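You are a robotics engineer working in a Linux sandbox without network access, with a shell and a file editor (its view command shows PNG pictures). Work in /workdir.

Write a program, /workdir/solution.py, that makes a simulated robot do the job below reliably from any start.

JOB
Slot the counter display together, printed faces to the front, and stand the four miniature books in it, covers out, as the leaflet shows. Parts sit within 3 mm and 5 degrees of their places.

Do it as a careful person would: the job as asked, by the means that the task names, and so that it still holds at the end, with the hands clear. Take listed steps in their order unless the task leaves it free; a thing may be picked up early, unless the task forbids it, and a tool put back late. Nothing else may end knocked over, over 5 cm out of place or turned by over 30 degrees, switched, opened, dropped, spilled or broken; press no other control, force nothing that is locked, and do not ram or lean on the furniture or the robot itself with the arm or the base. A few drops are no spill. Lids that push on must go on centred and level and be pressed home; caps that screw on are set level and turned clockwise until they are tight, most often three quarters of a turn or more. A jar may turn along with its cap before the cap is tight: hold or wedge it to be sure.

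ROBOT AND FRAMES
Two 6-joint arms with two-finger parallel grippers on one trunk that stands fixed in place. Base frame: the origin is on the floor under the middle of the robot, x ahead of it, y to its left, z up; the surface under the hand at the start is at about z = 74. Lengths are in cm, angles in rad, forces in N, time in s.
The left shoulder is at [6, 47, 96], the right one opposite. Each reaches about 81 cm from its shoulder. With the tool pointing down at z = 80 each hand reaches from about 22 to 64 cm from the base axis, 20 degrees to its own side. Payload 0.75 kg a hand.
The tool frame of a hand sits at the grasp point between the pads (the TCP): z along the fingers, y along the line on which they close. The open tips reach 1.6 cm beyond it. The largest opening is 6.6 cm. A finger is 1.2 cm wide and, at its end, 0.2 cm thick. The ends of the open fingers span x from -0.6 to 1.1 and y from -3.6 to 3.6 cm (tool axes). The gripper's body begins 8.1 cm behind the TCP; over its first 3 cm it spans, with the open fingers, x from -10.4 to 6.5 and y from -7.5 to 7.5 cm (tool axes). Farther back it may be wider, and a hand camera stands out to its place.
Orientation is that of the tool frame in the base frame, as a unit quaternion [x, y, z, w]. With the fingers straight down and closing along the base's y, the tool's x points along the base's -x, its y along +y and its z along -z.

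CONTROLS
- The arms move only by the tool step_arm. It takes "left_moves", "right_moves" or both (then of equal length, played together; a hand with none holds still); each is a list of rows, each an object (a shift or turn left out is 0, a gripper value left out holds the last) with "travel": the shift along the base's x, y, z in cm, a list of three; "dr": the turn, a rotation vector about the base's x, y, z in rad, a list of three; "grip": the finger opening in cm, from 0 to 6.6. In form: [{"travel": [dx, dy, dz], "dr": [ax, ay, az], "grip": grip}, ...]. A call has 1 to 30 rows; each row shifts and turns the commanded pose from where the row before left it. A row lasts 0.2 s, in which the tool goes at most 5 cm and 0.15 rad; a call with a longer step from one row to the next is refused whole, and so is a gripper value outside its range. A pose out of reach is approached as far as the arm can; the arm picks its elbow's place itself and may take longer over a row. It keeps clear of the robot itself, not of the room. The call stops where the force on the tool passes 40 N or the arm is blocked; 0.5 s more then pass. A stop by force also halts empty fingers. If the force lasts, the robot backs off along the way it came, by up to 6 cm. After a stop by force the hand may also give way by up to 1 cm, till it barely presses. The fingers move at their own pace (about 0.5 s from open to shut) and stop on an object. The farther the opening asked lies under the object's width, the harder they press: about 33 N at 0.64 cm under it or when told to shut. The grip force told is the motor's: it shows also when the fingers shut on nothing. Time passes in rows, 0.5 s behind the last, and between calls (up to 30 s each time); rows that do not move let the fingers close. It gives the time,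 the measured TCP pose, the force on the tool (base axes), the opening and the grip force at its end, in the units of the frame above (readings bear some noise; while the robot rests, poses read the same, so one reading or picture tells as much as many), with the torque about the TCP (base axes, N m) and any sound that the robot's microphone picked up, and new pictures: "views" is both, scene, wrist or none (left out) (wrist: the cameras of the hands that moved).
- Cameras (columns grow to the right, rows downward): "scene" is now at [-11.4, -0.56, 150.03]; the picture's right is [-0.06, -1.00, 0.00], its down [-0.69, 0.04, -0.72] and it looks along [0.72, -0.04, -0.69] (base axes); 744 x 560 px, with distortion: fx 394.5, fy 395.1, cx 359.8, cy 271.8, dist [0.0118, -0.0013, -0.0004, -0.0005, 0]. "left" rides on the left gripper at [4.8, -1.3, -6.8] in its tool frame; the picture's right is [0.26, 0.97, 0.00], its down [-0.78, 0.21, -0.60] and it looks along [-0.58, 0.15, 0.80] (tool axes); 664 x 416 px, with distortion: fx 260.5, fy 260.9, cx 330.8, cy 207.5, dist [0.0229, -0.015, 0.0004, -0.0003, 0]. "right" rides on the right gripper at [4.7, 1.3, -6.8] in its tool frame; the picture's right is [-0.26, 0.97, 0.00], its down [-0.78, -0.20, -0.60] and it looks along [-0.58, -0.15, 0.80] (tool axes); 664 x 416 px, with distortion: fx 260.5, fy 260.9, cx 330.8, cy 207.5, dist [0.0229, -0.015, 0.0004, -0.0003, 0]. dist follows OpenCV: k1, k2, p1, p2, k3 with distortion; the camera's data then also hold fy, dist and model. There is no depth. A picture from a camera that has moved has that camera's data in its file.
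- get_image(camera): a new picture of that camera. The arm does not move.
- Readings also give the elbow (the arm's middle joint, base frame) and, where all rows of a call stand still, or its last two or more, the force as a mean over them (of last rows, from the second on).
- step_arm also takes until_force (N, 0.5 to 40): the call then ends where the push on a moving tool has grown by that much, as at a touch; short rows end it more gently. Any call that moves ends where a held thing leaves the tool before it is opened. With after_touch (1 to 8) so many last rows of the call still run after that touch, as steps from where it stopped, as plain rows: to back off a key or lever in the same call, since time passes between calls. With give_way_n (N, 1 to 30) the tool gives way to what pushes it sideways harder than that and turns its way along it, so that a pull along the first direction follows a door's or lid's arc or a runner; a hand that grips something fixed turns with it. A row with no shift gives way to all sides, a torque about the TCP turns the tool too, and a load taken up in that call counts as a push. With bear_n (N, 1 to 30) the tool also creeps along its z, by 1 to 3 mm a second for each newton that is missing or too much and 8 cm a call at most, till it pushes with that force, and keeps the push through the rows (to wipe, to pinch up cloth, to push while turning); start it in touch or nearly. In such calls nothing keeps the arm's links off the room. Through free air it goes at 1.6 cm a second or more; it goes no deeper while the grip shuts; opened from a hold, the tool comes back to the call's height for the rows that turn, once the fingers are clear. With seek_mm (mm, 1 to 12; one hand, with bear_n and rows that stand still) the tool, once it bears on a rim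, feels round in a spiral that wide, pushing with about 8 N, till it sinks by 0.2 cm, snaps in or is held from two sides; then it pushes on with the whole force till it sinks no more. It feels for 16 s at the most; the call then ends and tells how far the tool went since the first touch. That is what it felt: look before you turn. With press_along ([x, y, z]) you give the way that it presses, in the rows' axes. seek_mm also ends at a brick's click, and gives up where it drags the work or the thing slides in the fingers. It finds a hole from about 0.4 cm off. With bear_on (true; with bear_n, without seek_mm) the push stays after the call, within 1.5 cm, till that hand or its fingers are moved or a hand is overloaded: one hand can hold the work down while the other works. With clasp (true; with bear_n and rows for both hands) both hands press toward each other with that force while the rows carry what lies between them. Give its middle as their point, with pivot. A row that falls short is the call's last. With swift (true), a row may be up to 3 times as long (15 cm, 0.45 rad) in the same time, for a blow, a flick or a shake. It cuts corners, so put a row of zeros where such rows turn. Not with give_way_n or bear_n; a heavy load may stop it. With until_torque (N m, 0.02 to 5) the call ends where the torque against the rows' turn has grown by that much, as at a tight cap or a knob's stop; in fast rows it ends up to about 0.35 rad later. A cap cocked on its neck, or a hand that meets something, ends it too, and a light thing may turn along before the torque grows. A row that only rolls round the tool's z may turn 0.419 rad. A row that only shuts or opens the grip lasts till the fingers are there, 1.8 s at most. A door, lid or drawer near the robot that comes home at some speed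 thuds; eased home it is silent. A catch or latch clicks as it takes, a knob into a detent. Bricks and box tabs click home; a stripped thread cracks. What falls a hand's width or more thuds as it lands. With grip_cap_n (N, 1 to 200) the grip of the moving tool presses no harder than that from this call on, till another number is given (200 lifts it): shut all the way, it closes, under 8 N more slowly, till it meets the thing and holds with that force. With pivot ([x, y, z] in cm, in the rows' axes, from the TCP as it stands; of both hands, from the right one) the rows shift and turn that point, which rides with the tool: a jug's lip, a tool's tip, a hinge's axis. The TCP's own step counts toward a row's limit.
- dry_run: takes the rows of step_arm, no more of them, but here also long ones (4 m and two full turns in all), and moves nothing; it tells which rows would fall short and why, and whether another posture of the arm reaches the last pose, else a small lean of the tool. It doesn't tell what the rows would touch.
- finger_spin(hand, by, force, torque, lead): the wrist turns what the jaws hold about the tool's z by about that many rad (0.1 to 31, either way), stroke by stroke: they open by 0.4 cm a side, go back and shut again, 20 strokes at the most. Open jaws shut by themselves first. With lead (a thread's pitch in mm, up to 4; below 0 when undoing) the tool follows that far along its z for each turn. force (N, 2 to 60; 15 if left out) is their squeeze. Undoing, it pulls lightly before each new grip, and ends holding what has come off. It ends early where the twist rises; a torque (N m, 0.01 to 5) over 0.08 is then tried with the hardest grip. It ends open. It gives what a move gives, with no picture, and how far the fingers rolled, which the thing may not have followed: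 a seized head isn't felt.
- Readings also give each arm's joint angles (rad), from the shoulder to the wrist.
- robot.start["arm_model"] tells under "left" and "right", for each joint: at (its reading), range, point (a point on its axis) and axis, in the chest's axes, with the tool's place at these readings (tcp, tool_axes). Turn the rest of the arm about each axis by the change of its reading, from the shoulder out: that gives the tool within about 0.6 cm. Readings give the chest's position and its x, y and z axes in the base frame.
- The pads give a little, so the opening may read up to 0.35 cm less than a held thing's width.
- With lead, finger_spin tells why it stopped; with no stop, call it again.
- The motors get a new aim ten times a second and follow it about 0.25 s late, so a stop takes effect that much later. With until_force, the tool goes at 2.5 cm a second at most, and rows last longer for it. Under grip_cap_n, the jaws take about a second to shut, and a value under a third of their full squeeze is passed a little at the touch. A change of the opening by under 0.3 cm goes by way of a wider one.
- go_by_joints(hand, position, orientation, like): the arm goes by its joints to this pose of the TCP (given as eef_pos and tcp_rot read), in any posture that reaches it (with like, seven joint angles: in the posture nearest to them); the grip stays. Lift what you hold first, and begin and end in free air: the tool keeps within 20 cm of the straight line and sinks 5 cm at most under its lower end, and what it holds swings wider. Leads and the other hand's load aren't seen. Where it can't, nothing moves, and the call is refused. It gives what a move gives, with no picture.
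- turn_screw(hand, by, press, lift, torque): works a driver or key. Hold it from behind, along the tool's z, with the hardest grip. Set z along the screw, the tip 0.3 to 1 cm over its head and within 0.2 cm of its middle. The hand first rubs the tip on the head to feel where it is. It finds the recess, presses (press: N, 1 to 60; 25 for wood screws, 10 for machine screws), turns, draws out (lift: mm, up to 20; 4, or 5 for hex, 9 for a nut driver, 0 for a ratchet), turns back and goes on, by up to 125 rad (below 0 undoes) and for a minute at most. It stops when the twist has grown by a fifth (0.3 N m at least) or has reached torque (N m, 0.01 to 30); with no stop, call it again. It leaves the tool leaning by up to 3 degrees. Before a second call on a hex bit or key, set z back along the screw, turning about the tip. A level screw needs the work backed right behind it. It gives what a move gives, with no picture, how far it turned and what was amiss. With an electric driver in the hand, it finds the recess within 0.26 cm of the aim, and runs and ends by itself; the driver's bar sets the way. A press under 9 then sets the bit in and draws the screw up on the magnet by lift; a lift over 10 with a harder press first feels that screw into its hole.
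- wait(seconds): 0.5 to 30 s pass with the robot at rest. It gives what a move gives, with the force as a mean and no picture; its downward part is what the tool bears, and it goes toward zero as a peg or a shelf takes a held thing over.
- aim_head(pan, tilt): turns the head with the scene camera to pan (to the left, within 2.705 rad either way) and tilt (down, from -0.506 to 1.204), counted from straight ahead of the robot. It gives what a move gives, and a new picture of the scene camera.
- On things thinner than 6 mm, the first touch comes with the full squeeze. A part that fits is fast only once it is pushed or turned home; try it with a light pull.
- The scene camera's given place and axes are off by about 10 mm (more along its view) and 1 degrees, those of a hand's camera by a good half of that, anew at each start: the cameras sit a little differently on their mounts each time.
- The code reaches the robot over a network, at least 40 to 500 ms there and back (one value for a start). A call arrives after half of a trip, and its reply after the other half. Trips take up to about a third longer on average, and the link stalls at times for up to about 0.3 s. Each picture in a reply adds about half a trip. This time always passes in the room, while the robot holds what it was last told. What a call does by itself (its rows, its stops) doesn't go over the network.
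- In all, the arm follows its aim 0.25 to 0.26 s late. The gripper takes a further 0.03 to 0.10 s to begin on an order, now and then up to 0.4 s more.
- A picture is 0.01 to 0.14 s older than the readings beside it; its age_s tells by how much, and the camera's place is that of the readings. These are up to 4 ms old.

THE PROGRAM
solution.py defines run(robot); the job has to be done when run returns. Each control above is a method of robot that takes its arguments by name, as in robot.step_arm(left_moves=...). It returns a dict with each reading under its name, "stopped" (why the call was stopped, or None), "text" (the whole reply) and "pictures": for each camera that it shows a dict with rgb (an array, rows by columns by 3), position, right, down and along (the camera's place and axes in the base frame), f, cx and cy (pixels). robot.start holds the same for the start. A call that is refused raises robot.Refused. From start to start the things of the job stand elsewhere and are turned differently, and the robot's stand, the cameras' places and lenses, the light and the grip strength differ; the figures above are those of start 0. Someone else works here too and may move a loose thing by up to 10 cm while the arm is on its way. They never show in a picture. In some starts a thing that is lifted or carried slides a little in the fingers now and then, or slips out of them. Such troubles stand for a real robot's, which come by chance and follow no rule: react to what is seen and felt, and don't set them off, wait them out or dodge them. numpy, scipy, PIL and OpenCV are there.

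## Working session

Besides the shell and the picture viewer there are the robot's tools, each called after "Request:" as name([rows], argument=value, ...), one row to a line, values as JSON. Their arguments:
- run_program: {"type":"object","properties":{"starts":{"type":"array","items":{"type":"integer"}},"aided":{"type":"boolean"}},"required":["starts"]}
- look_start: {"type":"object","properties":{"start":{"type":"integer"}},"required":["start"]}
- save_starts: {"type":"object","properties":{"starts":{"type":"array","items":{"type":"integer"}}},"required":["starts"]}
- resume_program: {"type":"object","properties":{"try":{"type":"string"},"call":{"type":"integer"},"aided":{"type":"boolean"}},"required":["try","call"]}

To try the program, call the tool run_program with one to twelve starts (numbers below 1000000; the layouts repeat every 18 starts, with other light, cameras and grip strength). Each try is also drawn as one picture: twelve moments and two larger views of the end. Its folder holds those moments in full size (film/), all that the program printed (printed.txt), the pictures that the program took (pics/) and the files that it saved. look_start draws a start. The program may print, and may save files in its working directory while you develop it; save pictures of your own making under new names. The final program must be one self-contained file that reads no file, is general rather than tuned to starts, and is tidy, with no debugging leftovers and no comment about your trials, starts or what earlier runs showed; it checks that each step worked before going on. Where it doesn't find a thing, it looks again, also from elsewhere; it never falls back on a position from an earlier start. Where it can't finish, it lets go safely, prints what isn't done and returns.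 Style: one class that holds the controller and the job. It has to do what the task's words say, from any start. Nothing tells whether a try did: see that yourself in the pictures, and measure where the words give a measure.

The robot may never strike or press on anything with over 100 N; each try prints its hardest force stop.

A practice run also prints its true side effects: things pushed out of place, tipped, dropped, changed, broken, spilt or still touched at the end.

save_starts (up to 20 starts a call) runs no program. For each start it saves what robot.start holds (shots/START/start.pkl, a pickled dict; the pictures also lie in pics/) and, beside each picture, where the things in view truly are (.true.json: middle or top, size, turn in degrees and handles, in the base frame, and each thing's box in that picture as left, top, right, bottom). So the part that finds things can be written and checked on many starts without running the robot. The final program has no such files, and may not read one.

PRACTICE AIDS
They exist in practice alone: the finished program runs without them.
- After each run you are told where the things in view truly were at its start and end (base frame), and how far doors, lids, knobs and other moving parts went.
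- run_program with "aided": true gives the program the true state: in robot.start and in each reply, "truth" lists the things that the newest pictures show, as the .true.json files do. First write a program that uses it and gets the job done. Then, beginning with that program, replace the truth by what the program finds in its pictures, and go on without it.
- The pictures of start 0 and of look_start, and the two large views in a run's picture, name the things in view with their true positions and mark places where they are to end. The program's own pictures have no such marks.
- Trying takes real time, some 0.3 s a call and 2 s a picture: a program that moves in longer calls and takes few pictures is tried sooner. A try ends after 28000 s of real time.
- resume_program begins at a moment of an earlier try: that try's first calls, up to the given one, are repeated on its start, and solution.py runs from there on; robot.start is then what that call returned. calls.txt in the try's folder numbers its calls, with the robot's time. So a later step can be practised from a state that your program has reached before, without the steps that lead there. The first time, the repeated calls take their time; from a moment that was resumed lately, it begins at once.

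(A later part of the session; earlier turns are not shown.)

```bash
cd /workdir; cat src/f_plan.py; sed -n 1,230p src/g_core.py
```

```text
# ---------------------------------------------------------------- the display

DOWN = turn(y=180)
TIP = 1.73
SIDES = ("left side", "right side")
CROSSES = ("back", "middle", "lip")
CARDS = SIDES + CROSSES + ("header",)
HOLDERS = ("cross holder", "side holder")
STANDS = HOLDERS + ("plinth",)
RANGES = {"cross holder": (-60, 0), "side holder": (-5, 52), "plinth": (-40, 40)}
ORDER = SIDES + ("step",) + CROSSES + ("header",) + BOOKS

# Where the cards wait, in their holder's axes.
RACKS = {
    "left side": ("side holder", shift(3.5, 6, BOARD) @ turn(z=90)),
    "right side": ("side holder", shift(-3.5, 6, BOARD) @ turn(z=90)),
    "lip": ("cross holder", shift(0, -13, BOARD)),
    "header": ("cross holder", shift(0, 0.5, BOARD)),
    "middle": ("cross holder", shift(0, 6.8, BOARD)),
    "back": ("cross holder", shift(0, 12.2, BOARD)),
}
SHELF = shift(0, -6.5, BOARD)

# Where the leaflet puts each part, in the plinth's axes.
SEATS = {
    "left side": shift(-7.5, 0, 0.6) @ turn(z=90), "right side": shift(7.5, 0, 0.6) @ turn(z=90),
    "step": shift(0, 1.5, 2), "back": shift(0, 3.8, 2), "middle": shift(0, -0.8, 2), "lip": shift(0, -4.58, 2),
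    "header": shift(0, 3.8, 17),
    "red": shift(-3.6, 1.5, 8), "green": shift(3.6, 1.5, 8),
    "yellow": shift(-3.6, -2.67, 2), "blue": shift(3.6, -2.67, 2),
}

# The heights over its seat at which each part comes to a narrow place.
GATES = {"left side": (1.4,), "right side": (1.4,), "step": (14.0,),
         "back": (14.0, 8.5, 5.45), "middle": (7.95, 6.0, 4.55, 3.4), "lip": (3.6, 1.8),
         "header": (2.0,), "red": (2.8,), "green": (2.8,), "yellow": (3.6,), "blue": (3.6,)}

# How closely each part is lined up before it goes in, along and across.
SLACKS = {**dict.fromkeys(SIDES, (0.13, 0.08)), "step": (0.1, 0.12), **dict.fromkeys(CROSSES, (0.11, 0.09)),
          "header": (0.15, 0.07), **dict.fromkeys(BOOKS, (0.15, 0.2))}

# How high over its seat a part may be let go, where the hand has no room lower down.
DROPS = {"middle": 1.5}

# The fingers' opening for taking each part, and for letting it go.
OPENINGS = {**dict.fromkeys(CARDS, (2.2, 1.2)), **dict.fromkeys(SIDES, (2.2, 2.2)),
            **dict.fromkeys(BOOKS, (6.6, 6.35)), "step": (6.2, 5.0)}
APPROACH = 5.0
LIFT = shift(z=2.8)
WORK_YAW = -148
SUPPORT = 6.5

# The tilts about x and y in which a fallen book is searched for, and those in which one can be laid down.
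TUMBLES = [tilts for tilts in product(range(0, 180, 30), range(-90, 91, 30)) if any(tilts)]
RESTS = ((0, 0), (90, 0), (-90, 0), (0, 90), (0, -90))

# How far poses may be off before a picture is looked at.
MOUNT_DOUBT = spread(0.5, 0.5, 0.9, 0.45, 0.45, 0.45)
HAND_DOUBT = spread(0.25, 0.25, 0.25, 0.6, 0.6, 0.6)
STAND_DOUBT = spread(0.35, 0.35, 0.01, 0.03, 0.03, 1.3)
SMALL_DOUBT = spread(0.4, 0.4, 0.02, 0.1, 0.1, 4)
FALLEN_DOUBT = spread(0.4, 0.4, 0.4, 4, 4, 4)
RACK_DOUBT = spread(0.3, 0.06, 0.02, 2.5, 0.1, 0.5)
SEAT_DOUBT = spread(0.01, 0.01, 0.01, 0.3, 0.05, 0.05)
NUDGE_DOUBT = spread(0.05, 0.05, 0.01, 0.05, 0.05, 0.7)
LEANING_DOUBT = spread(0.03, 0.02, 0.02, 1.5, 0.1, 0.1)
LANDING_DOUBT = spread(0.12, 0.05, 0.7, 1.5, 1.0, 0.3)
HOLD_DOUBT = spread(0.25, 0.05, 0.25, 1.5, 2.5, 1.5)
CLAMP_DOUBT = spread(0.25, 0.02, 0.25, 0.5, 2.5, 0.5)


def pinch(tip, tilt, flip, lean=0.0, across=0.0):
    """The tool's pose on a part, with the fingertips at tip.

    The fingers close along the part's y, turned by across about z.  tilt takes
    the hand to the side in the fingers' plane, and lean takes it out of that plane."""
    return shift(*tip) @ turn(z=across) @ turn(x=lean) @ turn(y=tilt) @ DOWN @ turn(z=180 * flip) @ shift(z=-TIP)


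def grasps(name, shape):
    """The ways to hold a part, each with its cost, the tool's pose for taking it and that for carrying it.

    A card that is taken with a lean straightens up between the fingers.  The
    header is best held with the camera on its printed side."""
    top = shape.high[2]
    if name in SIDES:
        ways = [(abs(tilt) / 25, (3.2 - tilt / 80, 0, 11.2), tilt, 0, 0) for tilt in range(-50, 11, 10)]
    elif name in BOOKS:
        ways = [(abs(tilt - 35) / 20 + 6 * (1.7 - depth), (0, 0, top - depth), tilt, 0, -90)
                for tilt in (25, 30, 35, 45, 55) for depth in (1.7, 1.25)]
    elif name == "step":
        ways = [(tilt / 25 + abs(x) / 3 + 2.3 - depth, (x, 0, top - depth), tilt, 0, 0)
                for tilt in (0, 10, 20, 30) for x in (2, 0, -2, -4) for depth in (2.3, 1.6)]
    else:
        ways = [(tilt / 30 + abs(x) / 3 + lean / 3, (x, 0, top - (2.2 if top > 10 and lean < 6 else 1.4)), tilt, lean, 0)
                for tilt in (0, 10, 20, 30, 45, 60) for x in (0, -3, 3, 6) for lean in ((0, 5, 10, 15) if top > 8 else (0,))]
    flips = (0.7, 0.0) if name == "header" else (0.0, 0.33)
    return sorted([(cost + flips[flip], pinch(tip, tilt, flip, lean, across), pinch(tip, tilt, flip, 0, across))
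                   for cost, tip, tilt, lean, across in ways for flip in (0, 1)], key=lambda way: way[0])


def all_round(shape):
    """The tool's poses for holding a book from any side, across its width or its thickness."""
    return [pinch((0, 0, shape.high[2] / 2 + 2.2 * np.cos(tilt * DEG)), tilt, flip, 0, across) @ shift(z=0.4)
            for tilt, flip, across in product(range(-180, 180, 15), (0, 1), (-90, 0))]


def finger_skin(gap):
    """Points along the fingers' edges, in the tool's axes."""
    points = []
    for sign in (1, -1):
        blade, root = finger_points(gap, sign)
        share = np.linspace(0, 1, 7)[:, None, None]
        points += [(blade[:4] * (1 - share) + blade[[4, 6, 5, 7]] * share).reshape(-1, 3), root]
    return np.vstack(points)


HAND_SKIN = np.vstack([box_skin(low, high, 2.2) for low, high in HAND_BOXES])


def clearance(poses, points, boxes, floor=TABLE_Z, most=4.0):
    """For each pose, how near points that ride on it come to the boxes or the floor."""
    poses = np.reshape(poses, (-1, 4, 4))
    middle = (points.min(0) + points.max(0)) / 2
    radius = np.linalg.norm(points - middle, axis=1).max()
    least = np.minimum((poses[:, 2, :3] @ points.T).min(1) + poses[:, 2, 3] - floor, most)
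    if not boxes:
        return least
    places, lows, highs = map(np.array, zip(*boxes))
    local = (poses[:, :3] @ np.append(middle, 1) - places[:, None, :3, 3]) @ places[:, :3, :3]
    bounds = np.linalg.norm(local - np.clip(local, lows[:, None], highs[:, None]), axis=2) - radius
    for number in np.argsort(bounds.min(1)):
        near = bounds[number] < least
        if near.any():
            least[near] = np.minimum(least[near], box_distance(poses[near], points, boxes[number]))
    return least


def forearm_room(arm, angles, boxes):
    """For rows of angles, how near the forearm comes to the boxes."""
    return clearance(forward(arm, angles)[1][2], np.linspace(arm.points[2], arm.points[4], 8), boxes, most=7.5) - 3.5


def joint_line(arm, start, end, pace):
    """Joint angles along a straight line in joint space, eased at both ends, its start left out."""
    poses = forward(arm, np.linspace(start, end, 7))[0]
    steps = np.abs([difference(b, a) for a, b in zip(poses, poses[1:])])
    length = 6 * max(np.linalg.norm(steps[:, :3], axis=1).max(), 28 * np.linalg.norm(steps[:, 3:], axis=1).max())
    count = int(max(length, 20 * np.abs(end - start).max()) / pace) + 3
    speeds = np.minimum(np.minimum(np.arange(count), np.arange(count)[::-1]) * 0.4 + 0.3, 1)
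    return start + np.outer(np.cumsum(speeds) / speeds.sum(), end - start)


# ---------------------------------------------------------------- the robot at work

# The least step that each joint makes reliably from rest (rad), and the way (cm) that gets them all sliding.
LEAST_STEP = np.array([1.3, 7, 7, 7, 7, 6]) / 1000
RUN_UP = 1.5
OPEN = 6.6

# The robot's platform, with the berth that the arms give it, and their pedestals.
BODY = [(np.eye(4), *box) for box in np.array([[(-40, -70, 0), (19, 70, 84)],
                                               [(-2, 39, 0), (14, 55, 100)], [(-2, -55, 0), (14, -39, 100)]])]


class Assembler:
    """Drives the two arms and does the job.  A step that fails raises RuntimeError."""

    def __init__(self, robot):
        self.robot = robot
        self.shapes = make_shapes()
        self.frames, self.hands, self.lenses, self.whites, self.front = {}, {}, {}, {}, 27.0
        self.votes = {name: np.zeros(2) for name in ("plinth",) + BOOKS}
        self.done, self.gone, self.tries, self.grasps_used, self.setbacks = [], set(), Counter(), Counter(), 0
        start = robot.start
        for name in HANDS:
            angles = np.array(start[name + "_joint angles"])[MOTORS]
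            arm = make_arm(start["arm_model"][name], start["chest position"])
            self.hands[name] = Record(
                name=name, eye=name + " eye", hold=name + " hold", side=1 if name == "left" else -1, arm=arm, held=None, width=0.0, errand=None,
                aim=angles + friction(arm, angles)[0][0], sag=np.zeros(6), repeats=0, offsets=np.zeros(9), rest=np.zeros(6),
                doubt=np.diag(np.append(np.array([0.7, 0.8, 0.9, 1.4, 1.6, 1.8]) * DEG, [0.2] * 3) ** 2))
            read = shift(*start[name + "_eef_pos"])
            read[:3, :3] = Rotation.from_quat(start[name + "_tcp_rot"]).as_matrix()
            self.frames[name] = frame(read)
            self.frames[name + " eye"] = frame(inverse(read) @ camera_pose(start["pictures"][name]), name)
            self.frames[name + " hold"] = frame(np.eye(4), name)
        self.note(start)

    # ------------------------------------------------------------ where the hands are

    def other(self, hand):
        return self.hands["right" if hand.name == "left" else "left"]

    def note(self, reply):
        """Takes over the readings of a reply."""
        for hand in self.hands.values():
            hand.angles = np.array(reply[hand.name + "_joint angles"])[MOTORS]
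            hand.gap = reply[hand.name + "_finger_gap"]
            self.frames[hand.name].pose = self.tool_at(hand, hand.angles)[0]
        return reply

    def pose(self, name):
        return placed(self.frames, name)

    def tool_at(self, hand, angles):
        """Where the tool truly is when the joints read these angles."""
        return displaced(forward(hand.arm, angles + hand.offsets[:6])[0], hand.rest + np.append(hand.offsets[6:], [0] * 3))

    def angles_for(self, hand, poses):
        angles, room = backward(hand.arm, displaced(poses, -hand.rest - np.append(hand.offsets[6:], [0] * 3)))
        return angles - hand.offsets[:6], room

    def learn_offsets(self, hand, sigma):
        """Explains the tool's pose, as a picture gave it, by offsets of the joints and the shoulder."""
        seen, hand.rest = self.frames[hand.name].pose, np.zeros(6)
        slopes = np.c_[jacobian(hand.arm, hand.angles), np.eye(6, 3)]
        noise = np.diag(spread(0.15, 0.15, 0.15, 0.35, 0.35, 0.35) ** 2 + np.repeat(sigma.reshape(2, 3).max(1), 3) ** 2)
        gain = hand.doubt @ slopes.T @ np.linalg.inv(slopes @ hand.doubt @ slopes.T + noise)
        hand.offsets = hand.offsets + gain @ difference(seen, self.tool_at(hand, hand.angles)[0])
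        hand.doubt = 1.03 * (hand.doubt - gain @ slopes @ hand.doubt)
        hand.rest = difference(seen, self.tool_at(hand, hand.angles)[0])

    # ------------------------------------------------------------ moving

    def play(self, hand, path, gap=None, free=True):
        """Takes the joints through these angles, aiming past them by their friction and sag.

        In free air, the sag is learnt anew from where the joints come to rest."""
        path = np.array([hand.angles, *path])
        sags, spans = friction(hand.arm, path)
        slack, run = np.clip((hand.aim - path[0] - sags[0] - hand.sag) / spans[0], -1, 1), np.zeros(6)
        aims = [hand.aim]
        for step, angles, sag, span in zip(np.diff(path, axis=0), path[1:], sags[1:], spans[1:]):
            run = np.where(step * run < 0, 0, run) + step
            slack = np.clip(slack + step / 0.001, -1, 1) * (run != 0)
            aims.append(angles + sag + hand.sag + slack * span)
        self.send(hand, aims, gap)
        if free:
            hand.repeats = hand.repeats + 1 if np.abs(path[-1] - path[0]).max() < 0.1 else 0
            slid = (np.maximum(np.abs(run), np.abs(path[-1] - path[0])) > LEAST_STEP) & (slack != 0)
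            gain = (0.5, 0.8, 0.5, 0.35)[min(hand.repeats, 3)] * slid
            hand.sag = np.clip(hand.sag + gain * (path[-1] - hand.angles), -3 * spans[-1], 3 * spans[-1])

    def reckon_aim(self, hand, lag):
        """Corrects the record of the arm's aim where, in free air, the joints lag by more than sag can explain."""
        span = 1.5 * friction(hand.arm, hand.angles)[1][0]
        sag = np.clip(lag, -span, span)
        hand.aim, hand.sag = hand.aim - lag + sag, np.where(sag == lag, hand.sag, sag)

    def send(self, hand, aims, gap=None):
        poses = forward(hand.arm, aims)[0]
        rows = []
        for six in map(difference, poses[1:], poses):
            count = int(max(np.linalg.norm(six[:3]) / 4.8, np.linalg.norm(six[3:]) / 0.145)) + 1
            row = {"travel": (six[:3] / count).tolist(), "dr": (six[3:] / count).tolist()}
            rows += [row if gap is None else dict(row, grip=gap)] * count
        hand.aim = aims[-1]
        for first in range(0, len(rows), 30):
            reply = self.note(self.robot.step_arm(**{hand.name + "_moves": rows[first:first + 30]}))
            if why := reply["stopped"] or next((key for key in reply if "out of reach" in key), None):
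                hand.aim = self.slack_aim(hand)
                raise RuntimeError(f"the {hand.name} arm was stopped: {why}")

    def set_gap(self, hand, gap):
        self.note(self.robot.step_arm(**{hand.name + "_moves": [{"grip": gap}]}))

    def slack_aim(self, hand):
        """The aim at which the arm stays where it is and presses on nothing."""
        return hand.angles + friction(hand.arm, hand.angles)[0][0] + hand.sag

    def path_for(self, hand, poses):
        angles, room = self.angles_for(hand, poses)
        if room.min() < -0.1 or np.abs(np.diff([hand.angles, *angles], axis=0)).max() > 1.0:
            raise RuntimeError(f"the {hand.name} hand cannot reach")
        return angles

    def slide(self, hand, pose, pace=1.0, gap=None, free=True):
        """Moves the tool along a straight line, by pace (cm) a row, and ends gently."""
        poses = line(self.pose(hand.name), pose, pace)
        last = poses[-2] if len(poses) > 1 else self.pose(hand.name)
        self.play(hand, self.path_for(hand, [*poses[:-1], displaced(last, 0.7 * difference(pose, last)), pose]), gap, free)

    def stroke(self, hand, start, end, point=(0, 0, TIP), free=True):
        """Draws the tool back to start, and takes it to end at an even pace.

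        Only joints that slide all the way stop where they should.  So those with
        little to do are left where they stick, and the others make up for it at
        a point of the tool."""
        plain = self.path_for(hand, [start, *line(start, end, 0.28)])
        slopes = jacobian(hand.arm, plain[-1])
        slopes[:3] += np.cross(slopes[3:].T, end[:3, :3] @ point).T
        slopes *= np.array([1, 1, 0.7, 4, 4, 7])[:, None]
        idle = np.abs(plain[-1] - plain[0]) < 0.0013 * len(plain)
        stuck, path = np.zeros(6, bool), plain
        for joints in ([1, 2, 3, 4, 5], [0]):
            stuck[joints] = (idle & (np.abs(path[-1] - hand.angles) < LEAST_STEP * (1 if free else 1.6)))[joints]
            path = np.where(stuck, hand.angles, plain)
            live = slopes[:, ~stuck]
            path[:, ~stuck] -= (path - plain) @ slopes.T @ live @ np.linalg.inv(live.T @ live + 60 * np.eye(live.shape[1]))
        back = np.linspace(hand.angles, path[0], 2 + int(np.linalg.norm(difference(start, self.pose(hand.name))[:3]) / 0.8))
        self.play(hand, [*back[1:], *path, *path[-1:].repeat(0 if free else 2, 0)], free=free)

    def wiggle(self, hand, point, radius, sink=0.0):
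        """Swings a point of the tool twice round a level circle by the wrist alone, while the arm pushes down."""
        tool = shift(z=-sink) @ forward(hand.arm, hand.aim)[0][0]
        wrist = carry(tool @ inverse(hand.arm.tool), hand.arm.points[4])
        lever = carry(tool, point) - wrist
        phases = np.arange(10) * 2 * np.pi / 5
        turns = np.cross([0, 0, 1], np.c_[np.cos(phases), np.sin(phases), 0 * phases]) * radius / lever[2]
        poses = [shift(*wrist) @ twist([0, 0, 0, *by]) @ shift(*-wrist) @ tool for by in turns]
        self.send(hand, [hand.aim, *backward(hand.arm, poses + [tool] * 3)[0]])

    def miss(self, hand, pose, points, axes):
        """How far points of the tool are from where they would be at this pose, along these axes."""
        return np.abs((carry(self.pose(hand.name), points) - carry(pose, points)) @ axes[:3, :3]).max(0)

    def settle(self, hand, start, end, slack, points=((0, 0, TIP),), axes=None):
        """Repeats a stroke till it leaves points of the tool within slack of where they belong."""
        for _ in range(4):
            self.stroke(hand, start, end, np.mean(points, 0))
            miss = self.miss(hand, end, points, end if axes is None else axes)
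            if np.all(miss <= slack):
                return
        if miss.max() > 0.9:
            raise RuntimeError(f"something is in the {hand.name} hand's way")

    # ------------------------------------------------------------ planning

    def boxes(self, names):
        return [(self.pose(name), low, high) for name in names for low, high in self.frames[name].shape.boxes]

    def things(self, *but):
        """The names of what stands about, apart from what is held."""
        held = [hand.held for hand in self.hands.values()]
        return [name for name, part in self.frames.items() if part.shape and name not in held + list(but)]

    def arm_boxes(self, hand, angles=None):
        angles = hand.angles if angles is None else angles
        tool, wide = self.tool_at(hand, angles)[0], hand.gap / 2
        fingers = [((-1.7, -wide - 1.5, -2.5), (1.7, wide + 1.5, TIP)), ((-2.7, -wide - 3, -8.1), (3, wide + 3, -2.5))]
        boxes = [(tool, *np.array(box)) for box in [*HAND_BOXES, *fingers]] + limb_boxes(hand.arm, angles)
        if hand.held:
            part = tool @ inverse(self.pose(hand.name)) @ self.pose(hand.held)
            boxes.append((part, self.shapes[hand.held].low, self.shapes[hand.held].high))
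        return boxes

    def room_along(self, hand, angles, boxes):
        """How near the hand, its load and its forearm come to the boxes at each row of angles."""
        tools, parts = self.tool_at(hand, angles), [HAND_SKIN, finger_skin(hand.gap)]
        if hand.held:
            parts.append(carry(inverse(self.pose(hand.name)) @ self.pose(hand.held), self.shapes[hand.held].rim))
        return np.minimum.reduce([clearance(tools, points, boxes) for points in parts] + [forearm_room(hand.arm, angles, boxes)])

    def stops(self, hand, angles):
        """Joint angles around these, mostly higher and nearer to the shoulder, that a route may go by."""
        tool = self.tool_at(hand, angles)[0]
        home = np.append(hand.arm.points[1, :2] - tool[:2, 3], 0)
        home /= np.linalg.norm(home)
        moves = [[0, 0, up] + home * back for up, back in ((4, 0), (9, 0), (15, 0), (5, 4), (10, 5), (15, 7), (20, 12), (8, 12))]
        moves += [-tool[:3, 2] * back for back in (4, 9)]
        poses = [shift(*move) @ tool for move in moves]
        for six in np.random.default_rng(self.setbacks).standard_normal((50, 6)) * spread(7, 7, 6, 15, 15, 20):
            poses.append(displaced(tool, six + np.append(4 * home + [0, 0, 10], [0, 0, 0])))
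        angles, room = self.angles_for(hand, poses)
        return angles[room > 1.5]

    def route(self, hand, goal):
        """A path of joint angles to the goal that keeps clear of everything, or None."""
        boxes = self.boxes(self.things()) + self.arm_boxes(self.other(hand)) + BODY
        ends = np.array([hand.angles, goal])
        tight, spots = self.room_along(hand, ends, boxes), self.tool_at(hand, ends)[:, :3, 3]

        def clear(angles):
            away = np.linalg.norm(self.tool_at(hand, angles)[:, None, :3, 3] - spots, axis=2)
            return self.room_along(hand, angles, boxes) >= np.minimum((tight - 0.25 + 0.2 * away).min(1), 2.4)

        if tight[1] < 0.2:
            return None
        nodes = np.vstack([self.stops(hand, ends[0]), self.stops(hand, goal), [0.3, -0.35, 1.5, 0, 1.5, ends[:, 5].mean()]])
        nodes = np.vstack([ends, nodes[clear(nodes)]])
```

```bash
cd /workdir; sed -n 231,460p src/g_core.py; cat src/h_stock.py
```

```text
        lengths = np.linalg.norm((nodes[:, None] - nodes) * [4, 4, 3, 1, 1.5, 1], axis=2) + 0.15
        checked = np.zeros(lengths.shape, bool)
        for _ in range(500):
            onward, way = dijkstra(lengths, indices=1, return_predecessors=True)[1], [0]
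            while way[-1] > 1 or len(way) == 1:
                way.append(onward[way[-1]])
            if way[-1] < 0:
                break
            legs = list(zip(way, way[1:]))
            for a, b in sorted(legs, key=min):
                checked[a, b] = checked[a, b] or clear(joint_line(hand.arm, nodes[a], nodes[b], 1.5)).all()
                if not checked[a, b]:
                    lengths[a, b] = lengths[b, a] = 0
                    break
            else:
                return np.vstack([joint_line(hand.arm, nodes[a], nodes[b], 2.4 if hand.held else 3.6) for a, b in legs])
        return None

    def travel(self, hand, pose, gap=None, make_room=True):
        """Takes the tool to a pose through free air.  The other hand gives way if it has to."""
        angles, room = self.angles_for(hand, pose)
        if room[0] < 0:
            raise RuntimeError(f"the {hand.name} hand cannot reach")
        path = self.route(hand, angles[0])
        if path is None and make_room and not self.other(hand).held:
            self.park(self.other(hand), False)
            path = self.route(hand, angles[0])
        if path is None:
            raise RuntimeError(f"the {hand.name} hand finds no free way")
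        meant = path[-1] + hand.sag
        self.play(hand, path, gap)
        self.reckon_aim(hand, meant - hand.angles)

    def park(self, hand, make_room=True):
        """Takes a hand out to the side, from where it looks at the table's middle."""
        pose = shift(32, 38 * hand.side, 101) @ turn(z=-62 * hand.side) @ turn(y=-33) @ DOWN
        if np.abs(difference(pose, self.pose(hand.name))[:3]).max() > 2:
            self.travel(hand, pose, OPEN, make_room)

    # ------------------------------------------------------------ looking

    def mask(self, view, camera, own=None, tools=None):
        """Marks where the robot hides things in a view."""
        hulls = []
        for hand in self.hands.values():
            tool, angles = (tools or {}).get(hand.name, (self.pose(hand.name), hand.angles))
            hulls += [carry(tool, part) for sign in (1, -1) for part in finger_points(hand.gap, sign)]
            if hand.name != own:
                hulls += [box_corners(box) for box in [(tool, *box) for box in HAND_BOXES] + limb_boxes(hand.arm, angles)]
        view.hidden = cv2.dilate(hull_mask(view, [carry(inverse(camera), hull) for hull in hulls]), np.ones((7, 7)))

    def look(self, *cameras):
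        views = []
        for camera in cameras:
            picture = self.robot.get_image(camera=camera)["pictures"][camera]
            if camera not in self.whites:
                self.whites[camera] = table_white(picture)
            view = develop(picture, self.whites[camera])
            view.front = self.front
            if camera == "scene":
                view.camera, view.aside = camera, 1.5
                self.frames.setdefault(camera, frame(camera_pose(picture)))
            else:
                view.camera, view.aside, view.gap = camera + " eye", 2.0, self.hands[camera].gap
            self.mask(view, self.pose(view.camera), camera)
            self.lenses[camera] = Record(size=view.size, focal=view.focal, centre=view.centre, dist=view.dist)
            views.append(view)
        return views

    def mover(self, name):
        """The frame by which a thing is moved in a fit: its own, or for a held one that between the fingertips."""
        return next((hand.hold for hand in self.hands.values() if hand.held == name), name)

    def doubt(self, name):
        """How far a thing may be from where it was last seen.  The sides are free to lean till the back ties them."""
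        parent = self.frames[name].parent
        if self.mover(name) != name:
            return HOLD_DOUBT if name in CARDS else CLAMP_DOUBT
        if name in self.done:
            return NUDGE_DOUBT if name not in CARDS else SEAT_DOUBT if "back" in self.done else LEANING_DOUBT
        if name in CARDS and parent:
            return RACK_DOUBT if parent in HOLDERS else LANDING_DOUBT
        return STAND_DOUBT if name in STANDS else SMALL_DOUBT if parent or level(self.pose(name)) else FALLEN_DOUBT

    def borne_out(self, name, result):
        """Whether a fit found enough of a thing's edges.

        A card may also be vouched for by what it stands in, and the step, which is
        as pale as the table, by the one picture that shows it best."""
        parent = self.frames[name].parent
        if name == "step" and parent is None and result.best[name] > 0.58:
            return True
        need = (0.36 if name in CARDS or parent else 0.4 if name == "plinth" else 0.5) * 0.9 ** min(self.setbacks, 3)
        group = [other for other in self.group(parent) if other in result.count] if parent in STANDS else [name]
        together = np.average([result.share[other] for other in group], weights=[result.count[other] + 1 for other in group])
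        return result.count[name] >= 10 and result.share[name] >= (0.6 * need if name in CARDS and together > 0.45 else need)

    def refit(self, views, names, others=(), scale=1.0):
        """Fits the hands that took the views, and these things, to the pictures, and tells which things show.

        The others only help to place the cameras.  Where the first of the things
        is not borne out, nothing is changed."""
        free = {}
        for view in views:
            if view.camera == "scene":
                free["scene"] = HAND_DOUBT / 2
            else:
                free[self.frames[view.camera].parent] = HAND_DOUBT
        cameras, movers = list(free), {name: self.mover(name) for name in [*names, *others]}
        for name in sorted(movers, key=lambda name: len(lineage(self.frames, name))):
            free[movers[name]] = self.doubt(name) * (1 if name in self.done or movers[name] in CARDS else scale)
        before = {name: self.frames[name].pose for name in free}
        result = fit(self.frames, views, list(movers), free)
        result.shown = [name for name in movers if self.borne_out(name, result)]
        kept = cameras + [movers[name] for name in names if name in result.shown or name in STANDS] if names[0] in result.shown else []
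        votes = {name: np.array([(facing_vote(self.frames, view, name), title_vote(self.frames, view, name)) for view in views])
                 for name in result.shown
                 if kept and name in self.votes and self.frames[name].parent is None and not (name == "plinth" and self.done)}
        for name in free:
            if name not in kept:
                self.frames[name].pose = before[name]
            elif name in HANDS:
                self.learn_offsets(self.hands[name], result.sigma[name])
        for name in self.done if kept else ():
            if name in CARDS and result.count.get(name, 0) >= 60:
                (self.gone.add if result.share[name] < 0.16 else self.gone.discard)(name)
        for name, cast_votes in votes.items():
            self.count_votes(name, cast_votes)
        return result

    def count_votes(self, name, votes):
        """Adds up what speaks for a thing's facing and for its being the right way up, and turns it over where more speaks against."""
        totals = self.votes[name] + (votes * np.abs(votes)).sum(0)
        for total, half_turn in zip(totals, half_turns(self.shapes[name])):
            if total < 0:
                self.frames[name].pose = self.frames[name].pose @ half_turn
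        self.votes[name] = np.abs(totals)

    def group(self, name):
        """A thing and all that stands in it."""
        return [name] + [other for other, part in self.frames.items() if part.parent == name]

    def ground(self, spots, *but):
        """The height of the table, of a holder's board or of the display's floors at these spots."""
        heights = np.full(len(spots), TABLE_Z)
        for name in STANDS + ("step",) * ("step" in self.done):
            if name in self.frames and name not in but:
                top = self.shapes[name].boxes[0, 1]
                heights[(np.abs(carry(inverse(self.pose(name)), spots))[:, :2] < top[:2]).all(1)] += top[2]
        return heights

    def find(self, name, views, xs=(24, 68), ys=(-60, 52)):
        """Searches the views for a thing, and tells whether it is there.  After a trouble, a book may have fallen over."""
        self.frames.setdefault(name, frame(np.eye(4), None, self.shapes[name]))
        for card, (holder, pose) in RACKS.items():
            if holder == name:
                self.frames.setdefault(card, frame(pose, holder, self.shapes[card]))
        group, shape = self.group(name), self.shapes[name]
        yaws = np.arange(-130, -49, 5) if name in HOLDERS else np.arange(0, 180 if len(group) == 1 and name not in BOOKS else 360, 12)
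        kinds = [stances(shape, yaws)]
        if name in BOOKS and self.setbacks:
            kinds.append(stances(shape, range(0, 360, 20), TUMBLES))
        found = [entry for ways in kinds for entry in search(self.frames, views, group, ways, xs, ys, lambda spots: self.ground(spots, name))]
        boxes = self.boxes([other for other in self.things(*group) if other in RACKS and other not in self.done])
        books = self.boxes([other for other in self.things(name) if other in BOOKS and name in BOOKS])
        first, best = {part: self.frames[part].pose for part in group}, (0.55, None)
        for match, pose in found:
            taken = min(clearance(shift(z=0.5) @ pose, shape.rim, boxes), clearance(pose, shape.boxes.mean(1), books)) < 0
            if taken or match < 0.6 * max(entry[0] for entry in found):
                continue
            self.frames[name].pose = pose
            free = {part: self.doubt(part) * (2.5 if part == name else 1) for part in group}
            free[name][2:5] *= not level(pose)
            result = fit(self.frames, views, group, free)
            merit = result.share[name] + 0.5 * match - 0.1 * (not level(pose))
            if result.count[name] >= 8 and merit > best[0]:
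                best = merit, {part: self.frames[part].pose for part in group}
            for part in group:
                self.frames[part].pose = first[part]
        for part, pose in (best[1] or {}).items():
            self.frames[part].pose = pose
        if name in self.votes and len(group) == 1 and best[1]:
            self.votes[name] = np.array([0, 9.0 * level(self.pose(name))])
        return best[1] is not None

    def share_seen(self, hand, angles, points):
        """What share of the points a hand's camera would see at these joint angles."""
        tool, lens = self.tool_at(hand, angles)[0], self.lenses[hand.name]
        camera = tool @ self.frames[hand.eye].pose
        self.mask(lens, camera, hand.name, {hand.name: (tool, angles)})
        seen = carry(inverse(camera), points)
        bodies = bodies_before(self.frames, camera, [hand.held for hand in self.hands.values()]).values()
        pixels = project(lens, seen)
        return np.mean(within(lens, pixels, 12) & (lookup(lens.hidden, pixels[:, None])[:, 0] == 0)
                       & (cast(bodies, camera, seen / seen[:, 2:])[0] > seen[:, 2] - 1))

    def watch(self, hand, points, azimuth, elevation=38, distance=23, busy=()):
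        """Takes a hand to where its camera sees these points, as nearly as may be from the given side.

        busy are joint angles that the other arm is going to pass through."""
        other, eye, middle = self.other(hand), self.frames[hand.eye].pose, np.mean(points, 0)
        sight = eye[:3, :3] @ [0, -0.16, 0.987]
        upright = np.eye(4)
        upright[:3, :3] = Rotation.align_vectors([[0, 0, -1], [0, 1, 0]], [sight, [0, 1, 0]], [100, 1])[0].as_matrix()
        ways = np.array(list(product(range(-100, 101, 20), (-12, 0, 12, 24), range(-160, 161, 40), (0, 4, 9, 15))))
        costs = np.abs(ways) @ [1 / 22, 1 / 12, 1 / 90, 1 / 5]
        poses = np.tile(shift(*middle), (len(ways), 1, 1))
        poses[:, :3, :3] = Rotation.from_euler("ZYZ", ways[:, :3] + [azimuth + 180, elevation - 90, 0], degrees=True).as_matrix()
        poses = poses @ upright
        poses[:, :3, 3] -= np.einsum("nij,nj->ni", poses[:, :3, :3], eye[:3, 3] + np.outer(distance + ways[:, 3], sight))
        angles, room = self.angles_for(hand, poses)
        fixed = self.boxes(self.things()) + BODY
        moving = [box for row in [other.angles, *busy] for box in self.arm_boxes(other, row)] if len(busy) else []
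        order = np.array([number for number in np.argsort(costs) if room[number] > 1.5], int)
        best, least, tried = None, np.inf, 0
        for chosen in np.array_split(order, len(order) // 30 + 1):
            if not len(chosen) or costs[chosen[0]] > least or tried > 30:
                break
            free = np.minimum(self.room_along(hand, angles[chosen], fixed) + 0.5, self.room_along(hand, angles[chosen], moving))
            for number in chosen[free > 3]:
                if costs[number] < least:
                    tried += 1
                    cost = costs[number] + 7 * (1 - self.share_seen(hand, angles[number], points))
                    if cost < least:
                        best, least = poses[number], cost
        if best is None:
            raise RuntimeError(f"the {hand.name} hand finds no place to look from")
        if np.abs(difference(best, self.pose(hand.name)) * [1, 1, 1, 20, 20, 20]).max() > 2:
            self.travel(hand, best, OPEN)

    # ------------------------------------------------------------ taking stock

    def likeliest(self, views, names, others, poses, enough):
        """Fits the first of the things from one after another of these poses, till enough of it shows.

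        The first pose is the one to be expected, and stays unless another is clearly
        better.  The best fit is kept, and the answer is whether it is borne out."""
        name, found = names[0], []
        for pose in poses:
            self.frames[self.mover(name)].pose = pose
            result = self.refit(views, names, others, 3 if found else 1)
            share = result.share[name] * (name in result.shown)
            found.append((share + 0.1 * (not found), share > 0, self.frames[self.mover(name)].pose))
            if share > enough * (0.7 if len(found) > 1 else 1):
                break
        _, shown, self.frames[self.mover(name)].pose = max(found, key=lambda entry: entry[0])
        return shown

    def inspect(self, name, *cameras):
        """Looks at a thing and at what it stands in or goes into, and tells whether it is about where it was.

        A held part that shows poorly may have slid or, in free air, swung between the fingertips."""
        views, root = self.look(*cameras), lineage(self.frames, name)[-1]
        names = list(dict.fromkeys([name] + self.group("plinth" if root in HANDS else root)))
        others = [other for other in self.things(*names) if "scene" in cameras and (
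            other in STANDS or np.linalg.norm(difference(self.pose(other), self.pose(name))[:2]) < 18)]
        swings = (15, -15, 30, -30, 45, -45) if root in HANDS and not self.entering(name) else ()
        poses = [self.frames[self.mover(name)].pose @ turn(y=by) for by in (0, 0, *swings)]
        return self.likeliest(views, names, others, poses, 0.7 * (root in HANDS))

    def calibrate(self):
        """Finds how each hand's camera sits, from the outline of its fingers."""
        for hand in self.hands.values():
            views = self.look(hand.name)
            first = develop(self.robot.start["pictures"][hand.name], self.whites[hand.name])
            first.camera, first.aside, first.gap = hand.eye, 2.0, self.robot.start[hand.name + "_finger_gap"]
            given = self.frames[hand.eye].pose
            for along in (0, 1.5, -1.5, 3, -3):
                self.frames[hand.eye].pose = given @ shift(z=along)
                result = fit(self.frames, [first, *views], [hand.name], {hand.eye: MOUNT_DOUBT}, (1, 0.4, 0.15))
                if result.share[hand.name] > 0.85 - 0.05 * self.setbacks:
                    break
            else:
                self.frames[hand.eye].pose = given
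                raise RuntimeError(f"the {hand.name} camera does not show its fingers")

    def anchor(self, views, names):
        """Fits all three cameras to the things, and then shifts the whole to where the hands are read."""
        read = np.array([self.pose(name)[:2, 3] for name in HANDS]) @ [1, 1j]
        fit(self.frames, views[:1], names, {"scene": spread(1, 1, 1.5, 1, 1, 1), **{name: self.doubt(name) for name in names}})
        for name, view in zip(HANDS, views[1:]):
            fit(self.frames, [view], names, {name: spread(1.2, 1.2, 0.6, 2, 2, 2)}, (1, 0.5, 0.2))
        result = fit(self.frames, views, names, {**dict.fromkeys(("scene",) + HANDS, 2 * HAND_DOUBT),
                                                 **{name: self.doubt(name) for name in names}})
        seen = np.array([self.pose(name)[:2, 3] for name in HANDS]) @ [1, 1j]
        angle = np.angle((read[0] - read[1]) / (seen[0] - seen[1]))
        move = read.mean() - seen.mean() * np.exp(1j * angle)
        for part in self.frames.values():
            if part.parent is None:
                part.pose = twist([move.real, move.imag, 0, 0, 0, angle]) @ part.pose
        for name in HANDS:
            self.learn_offsets(self.hands[name], result.sigma[name])

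    def seek(self, name, views):
        """Searches for a thing near where it was and then everywhere, if need be from other places."""
        x, y = self.pose(name)[:2, 3] if name in self.frames else (0, 0)
        for side in (14, 34, None):
            for area in [((x - 12, x + 12), (y - 12, y + 12))] * bool(x) + [()]:
                if self.find(name, views, *area) and name in self.refit(views, self.group(name), self.things(*self.group(name))).shown:
                    return views
            if side is None:
                raise RuntimeError(f"the {name} is not to be seen")
            for hand in self.hands.values():
                if not hand.held:
                    self.watch(hand, [(42, side * hand.side, TABLE_Z)], 180 - 50 * hand.side, 55, 36)
            views = self.look("scene", *HANDS)
            self.refit(views, [stand for stand in STANDS if stand != name])

    def survey(self):
        """Finds everything, and how the cameras truly sit.  Each new try looks with the head turned otherwise."""
        self.frames.pop("scene", None)
        self.whites.clear()
        self.note(self.robot.aim_head(pan=(0.0, 0.2, -0.2)[self.setbacks % 3], tilt=0.85 + 0.1 * (self.setbacks % 2)))
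        for hand in self.hands.values():
            here = self.pose(hand.name)
            self.slide(hand, shift(-2, 3 * hand.side, max(0, 102 - here[2, 3])) @ here, 2, OPEN)
        for hand in self.hands.values():
            self.park(hand)
        self.calibrate()
        views = self.look("scene", *HANDS)
        for name in STANDS:
            if not self.find(name, views[:1], ys=RANGES[name]):
                raise RuntimeError(f"the {name} is not to be seen")
        self.anchor(views, list(STANDS + CARDS))
        self.front = table_front(views[0], self.pose("scene"))
        for view in views:
            view.front = self.front
        for name in ("step",) + BOOKS:
            if not self.find(name, views):
                views = self.seek(name, views)
        self.refit(views, self.things())

    def take_stock(self):
        """Stands back, and searches anew for whatever is no longer where it was."""
        for hand in self.hands.values():
            if not hand.held:
                self.park(hand)
        views = self.look("scene", *HANDS)
        names = sorted(self.things(), key=lambda name: name not in HOLDERS)
        result = self.refit(views, names)
        for name in names:
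            if self.frames[name].parent is None and result.count[name] >= 10 and name not in result.shown:
                views = self.seek(name, views)
```

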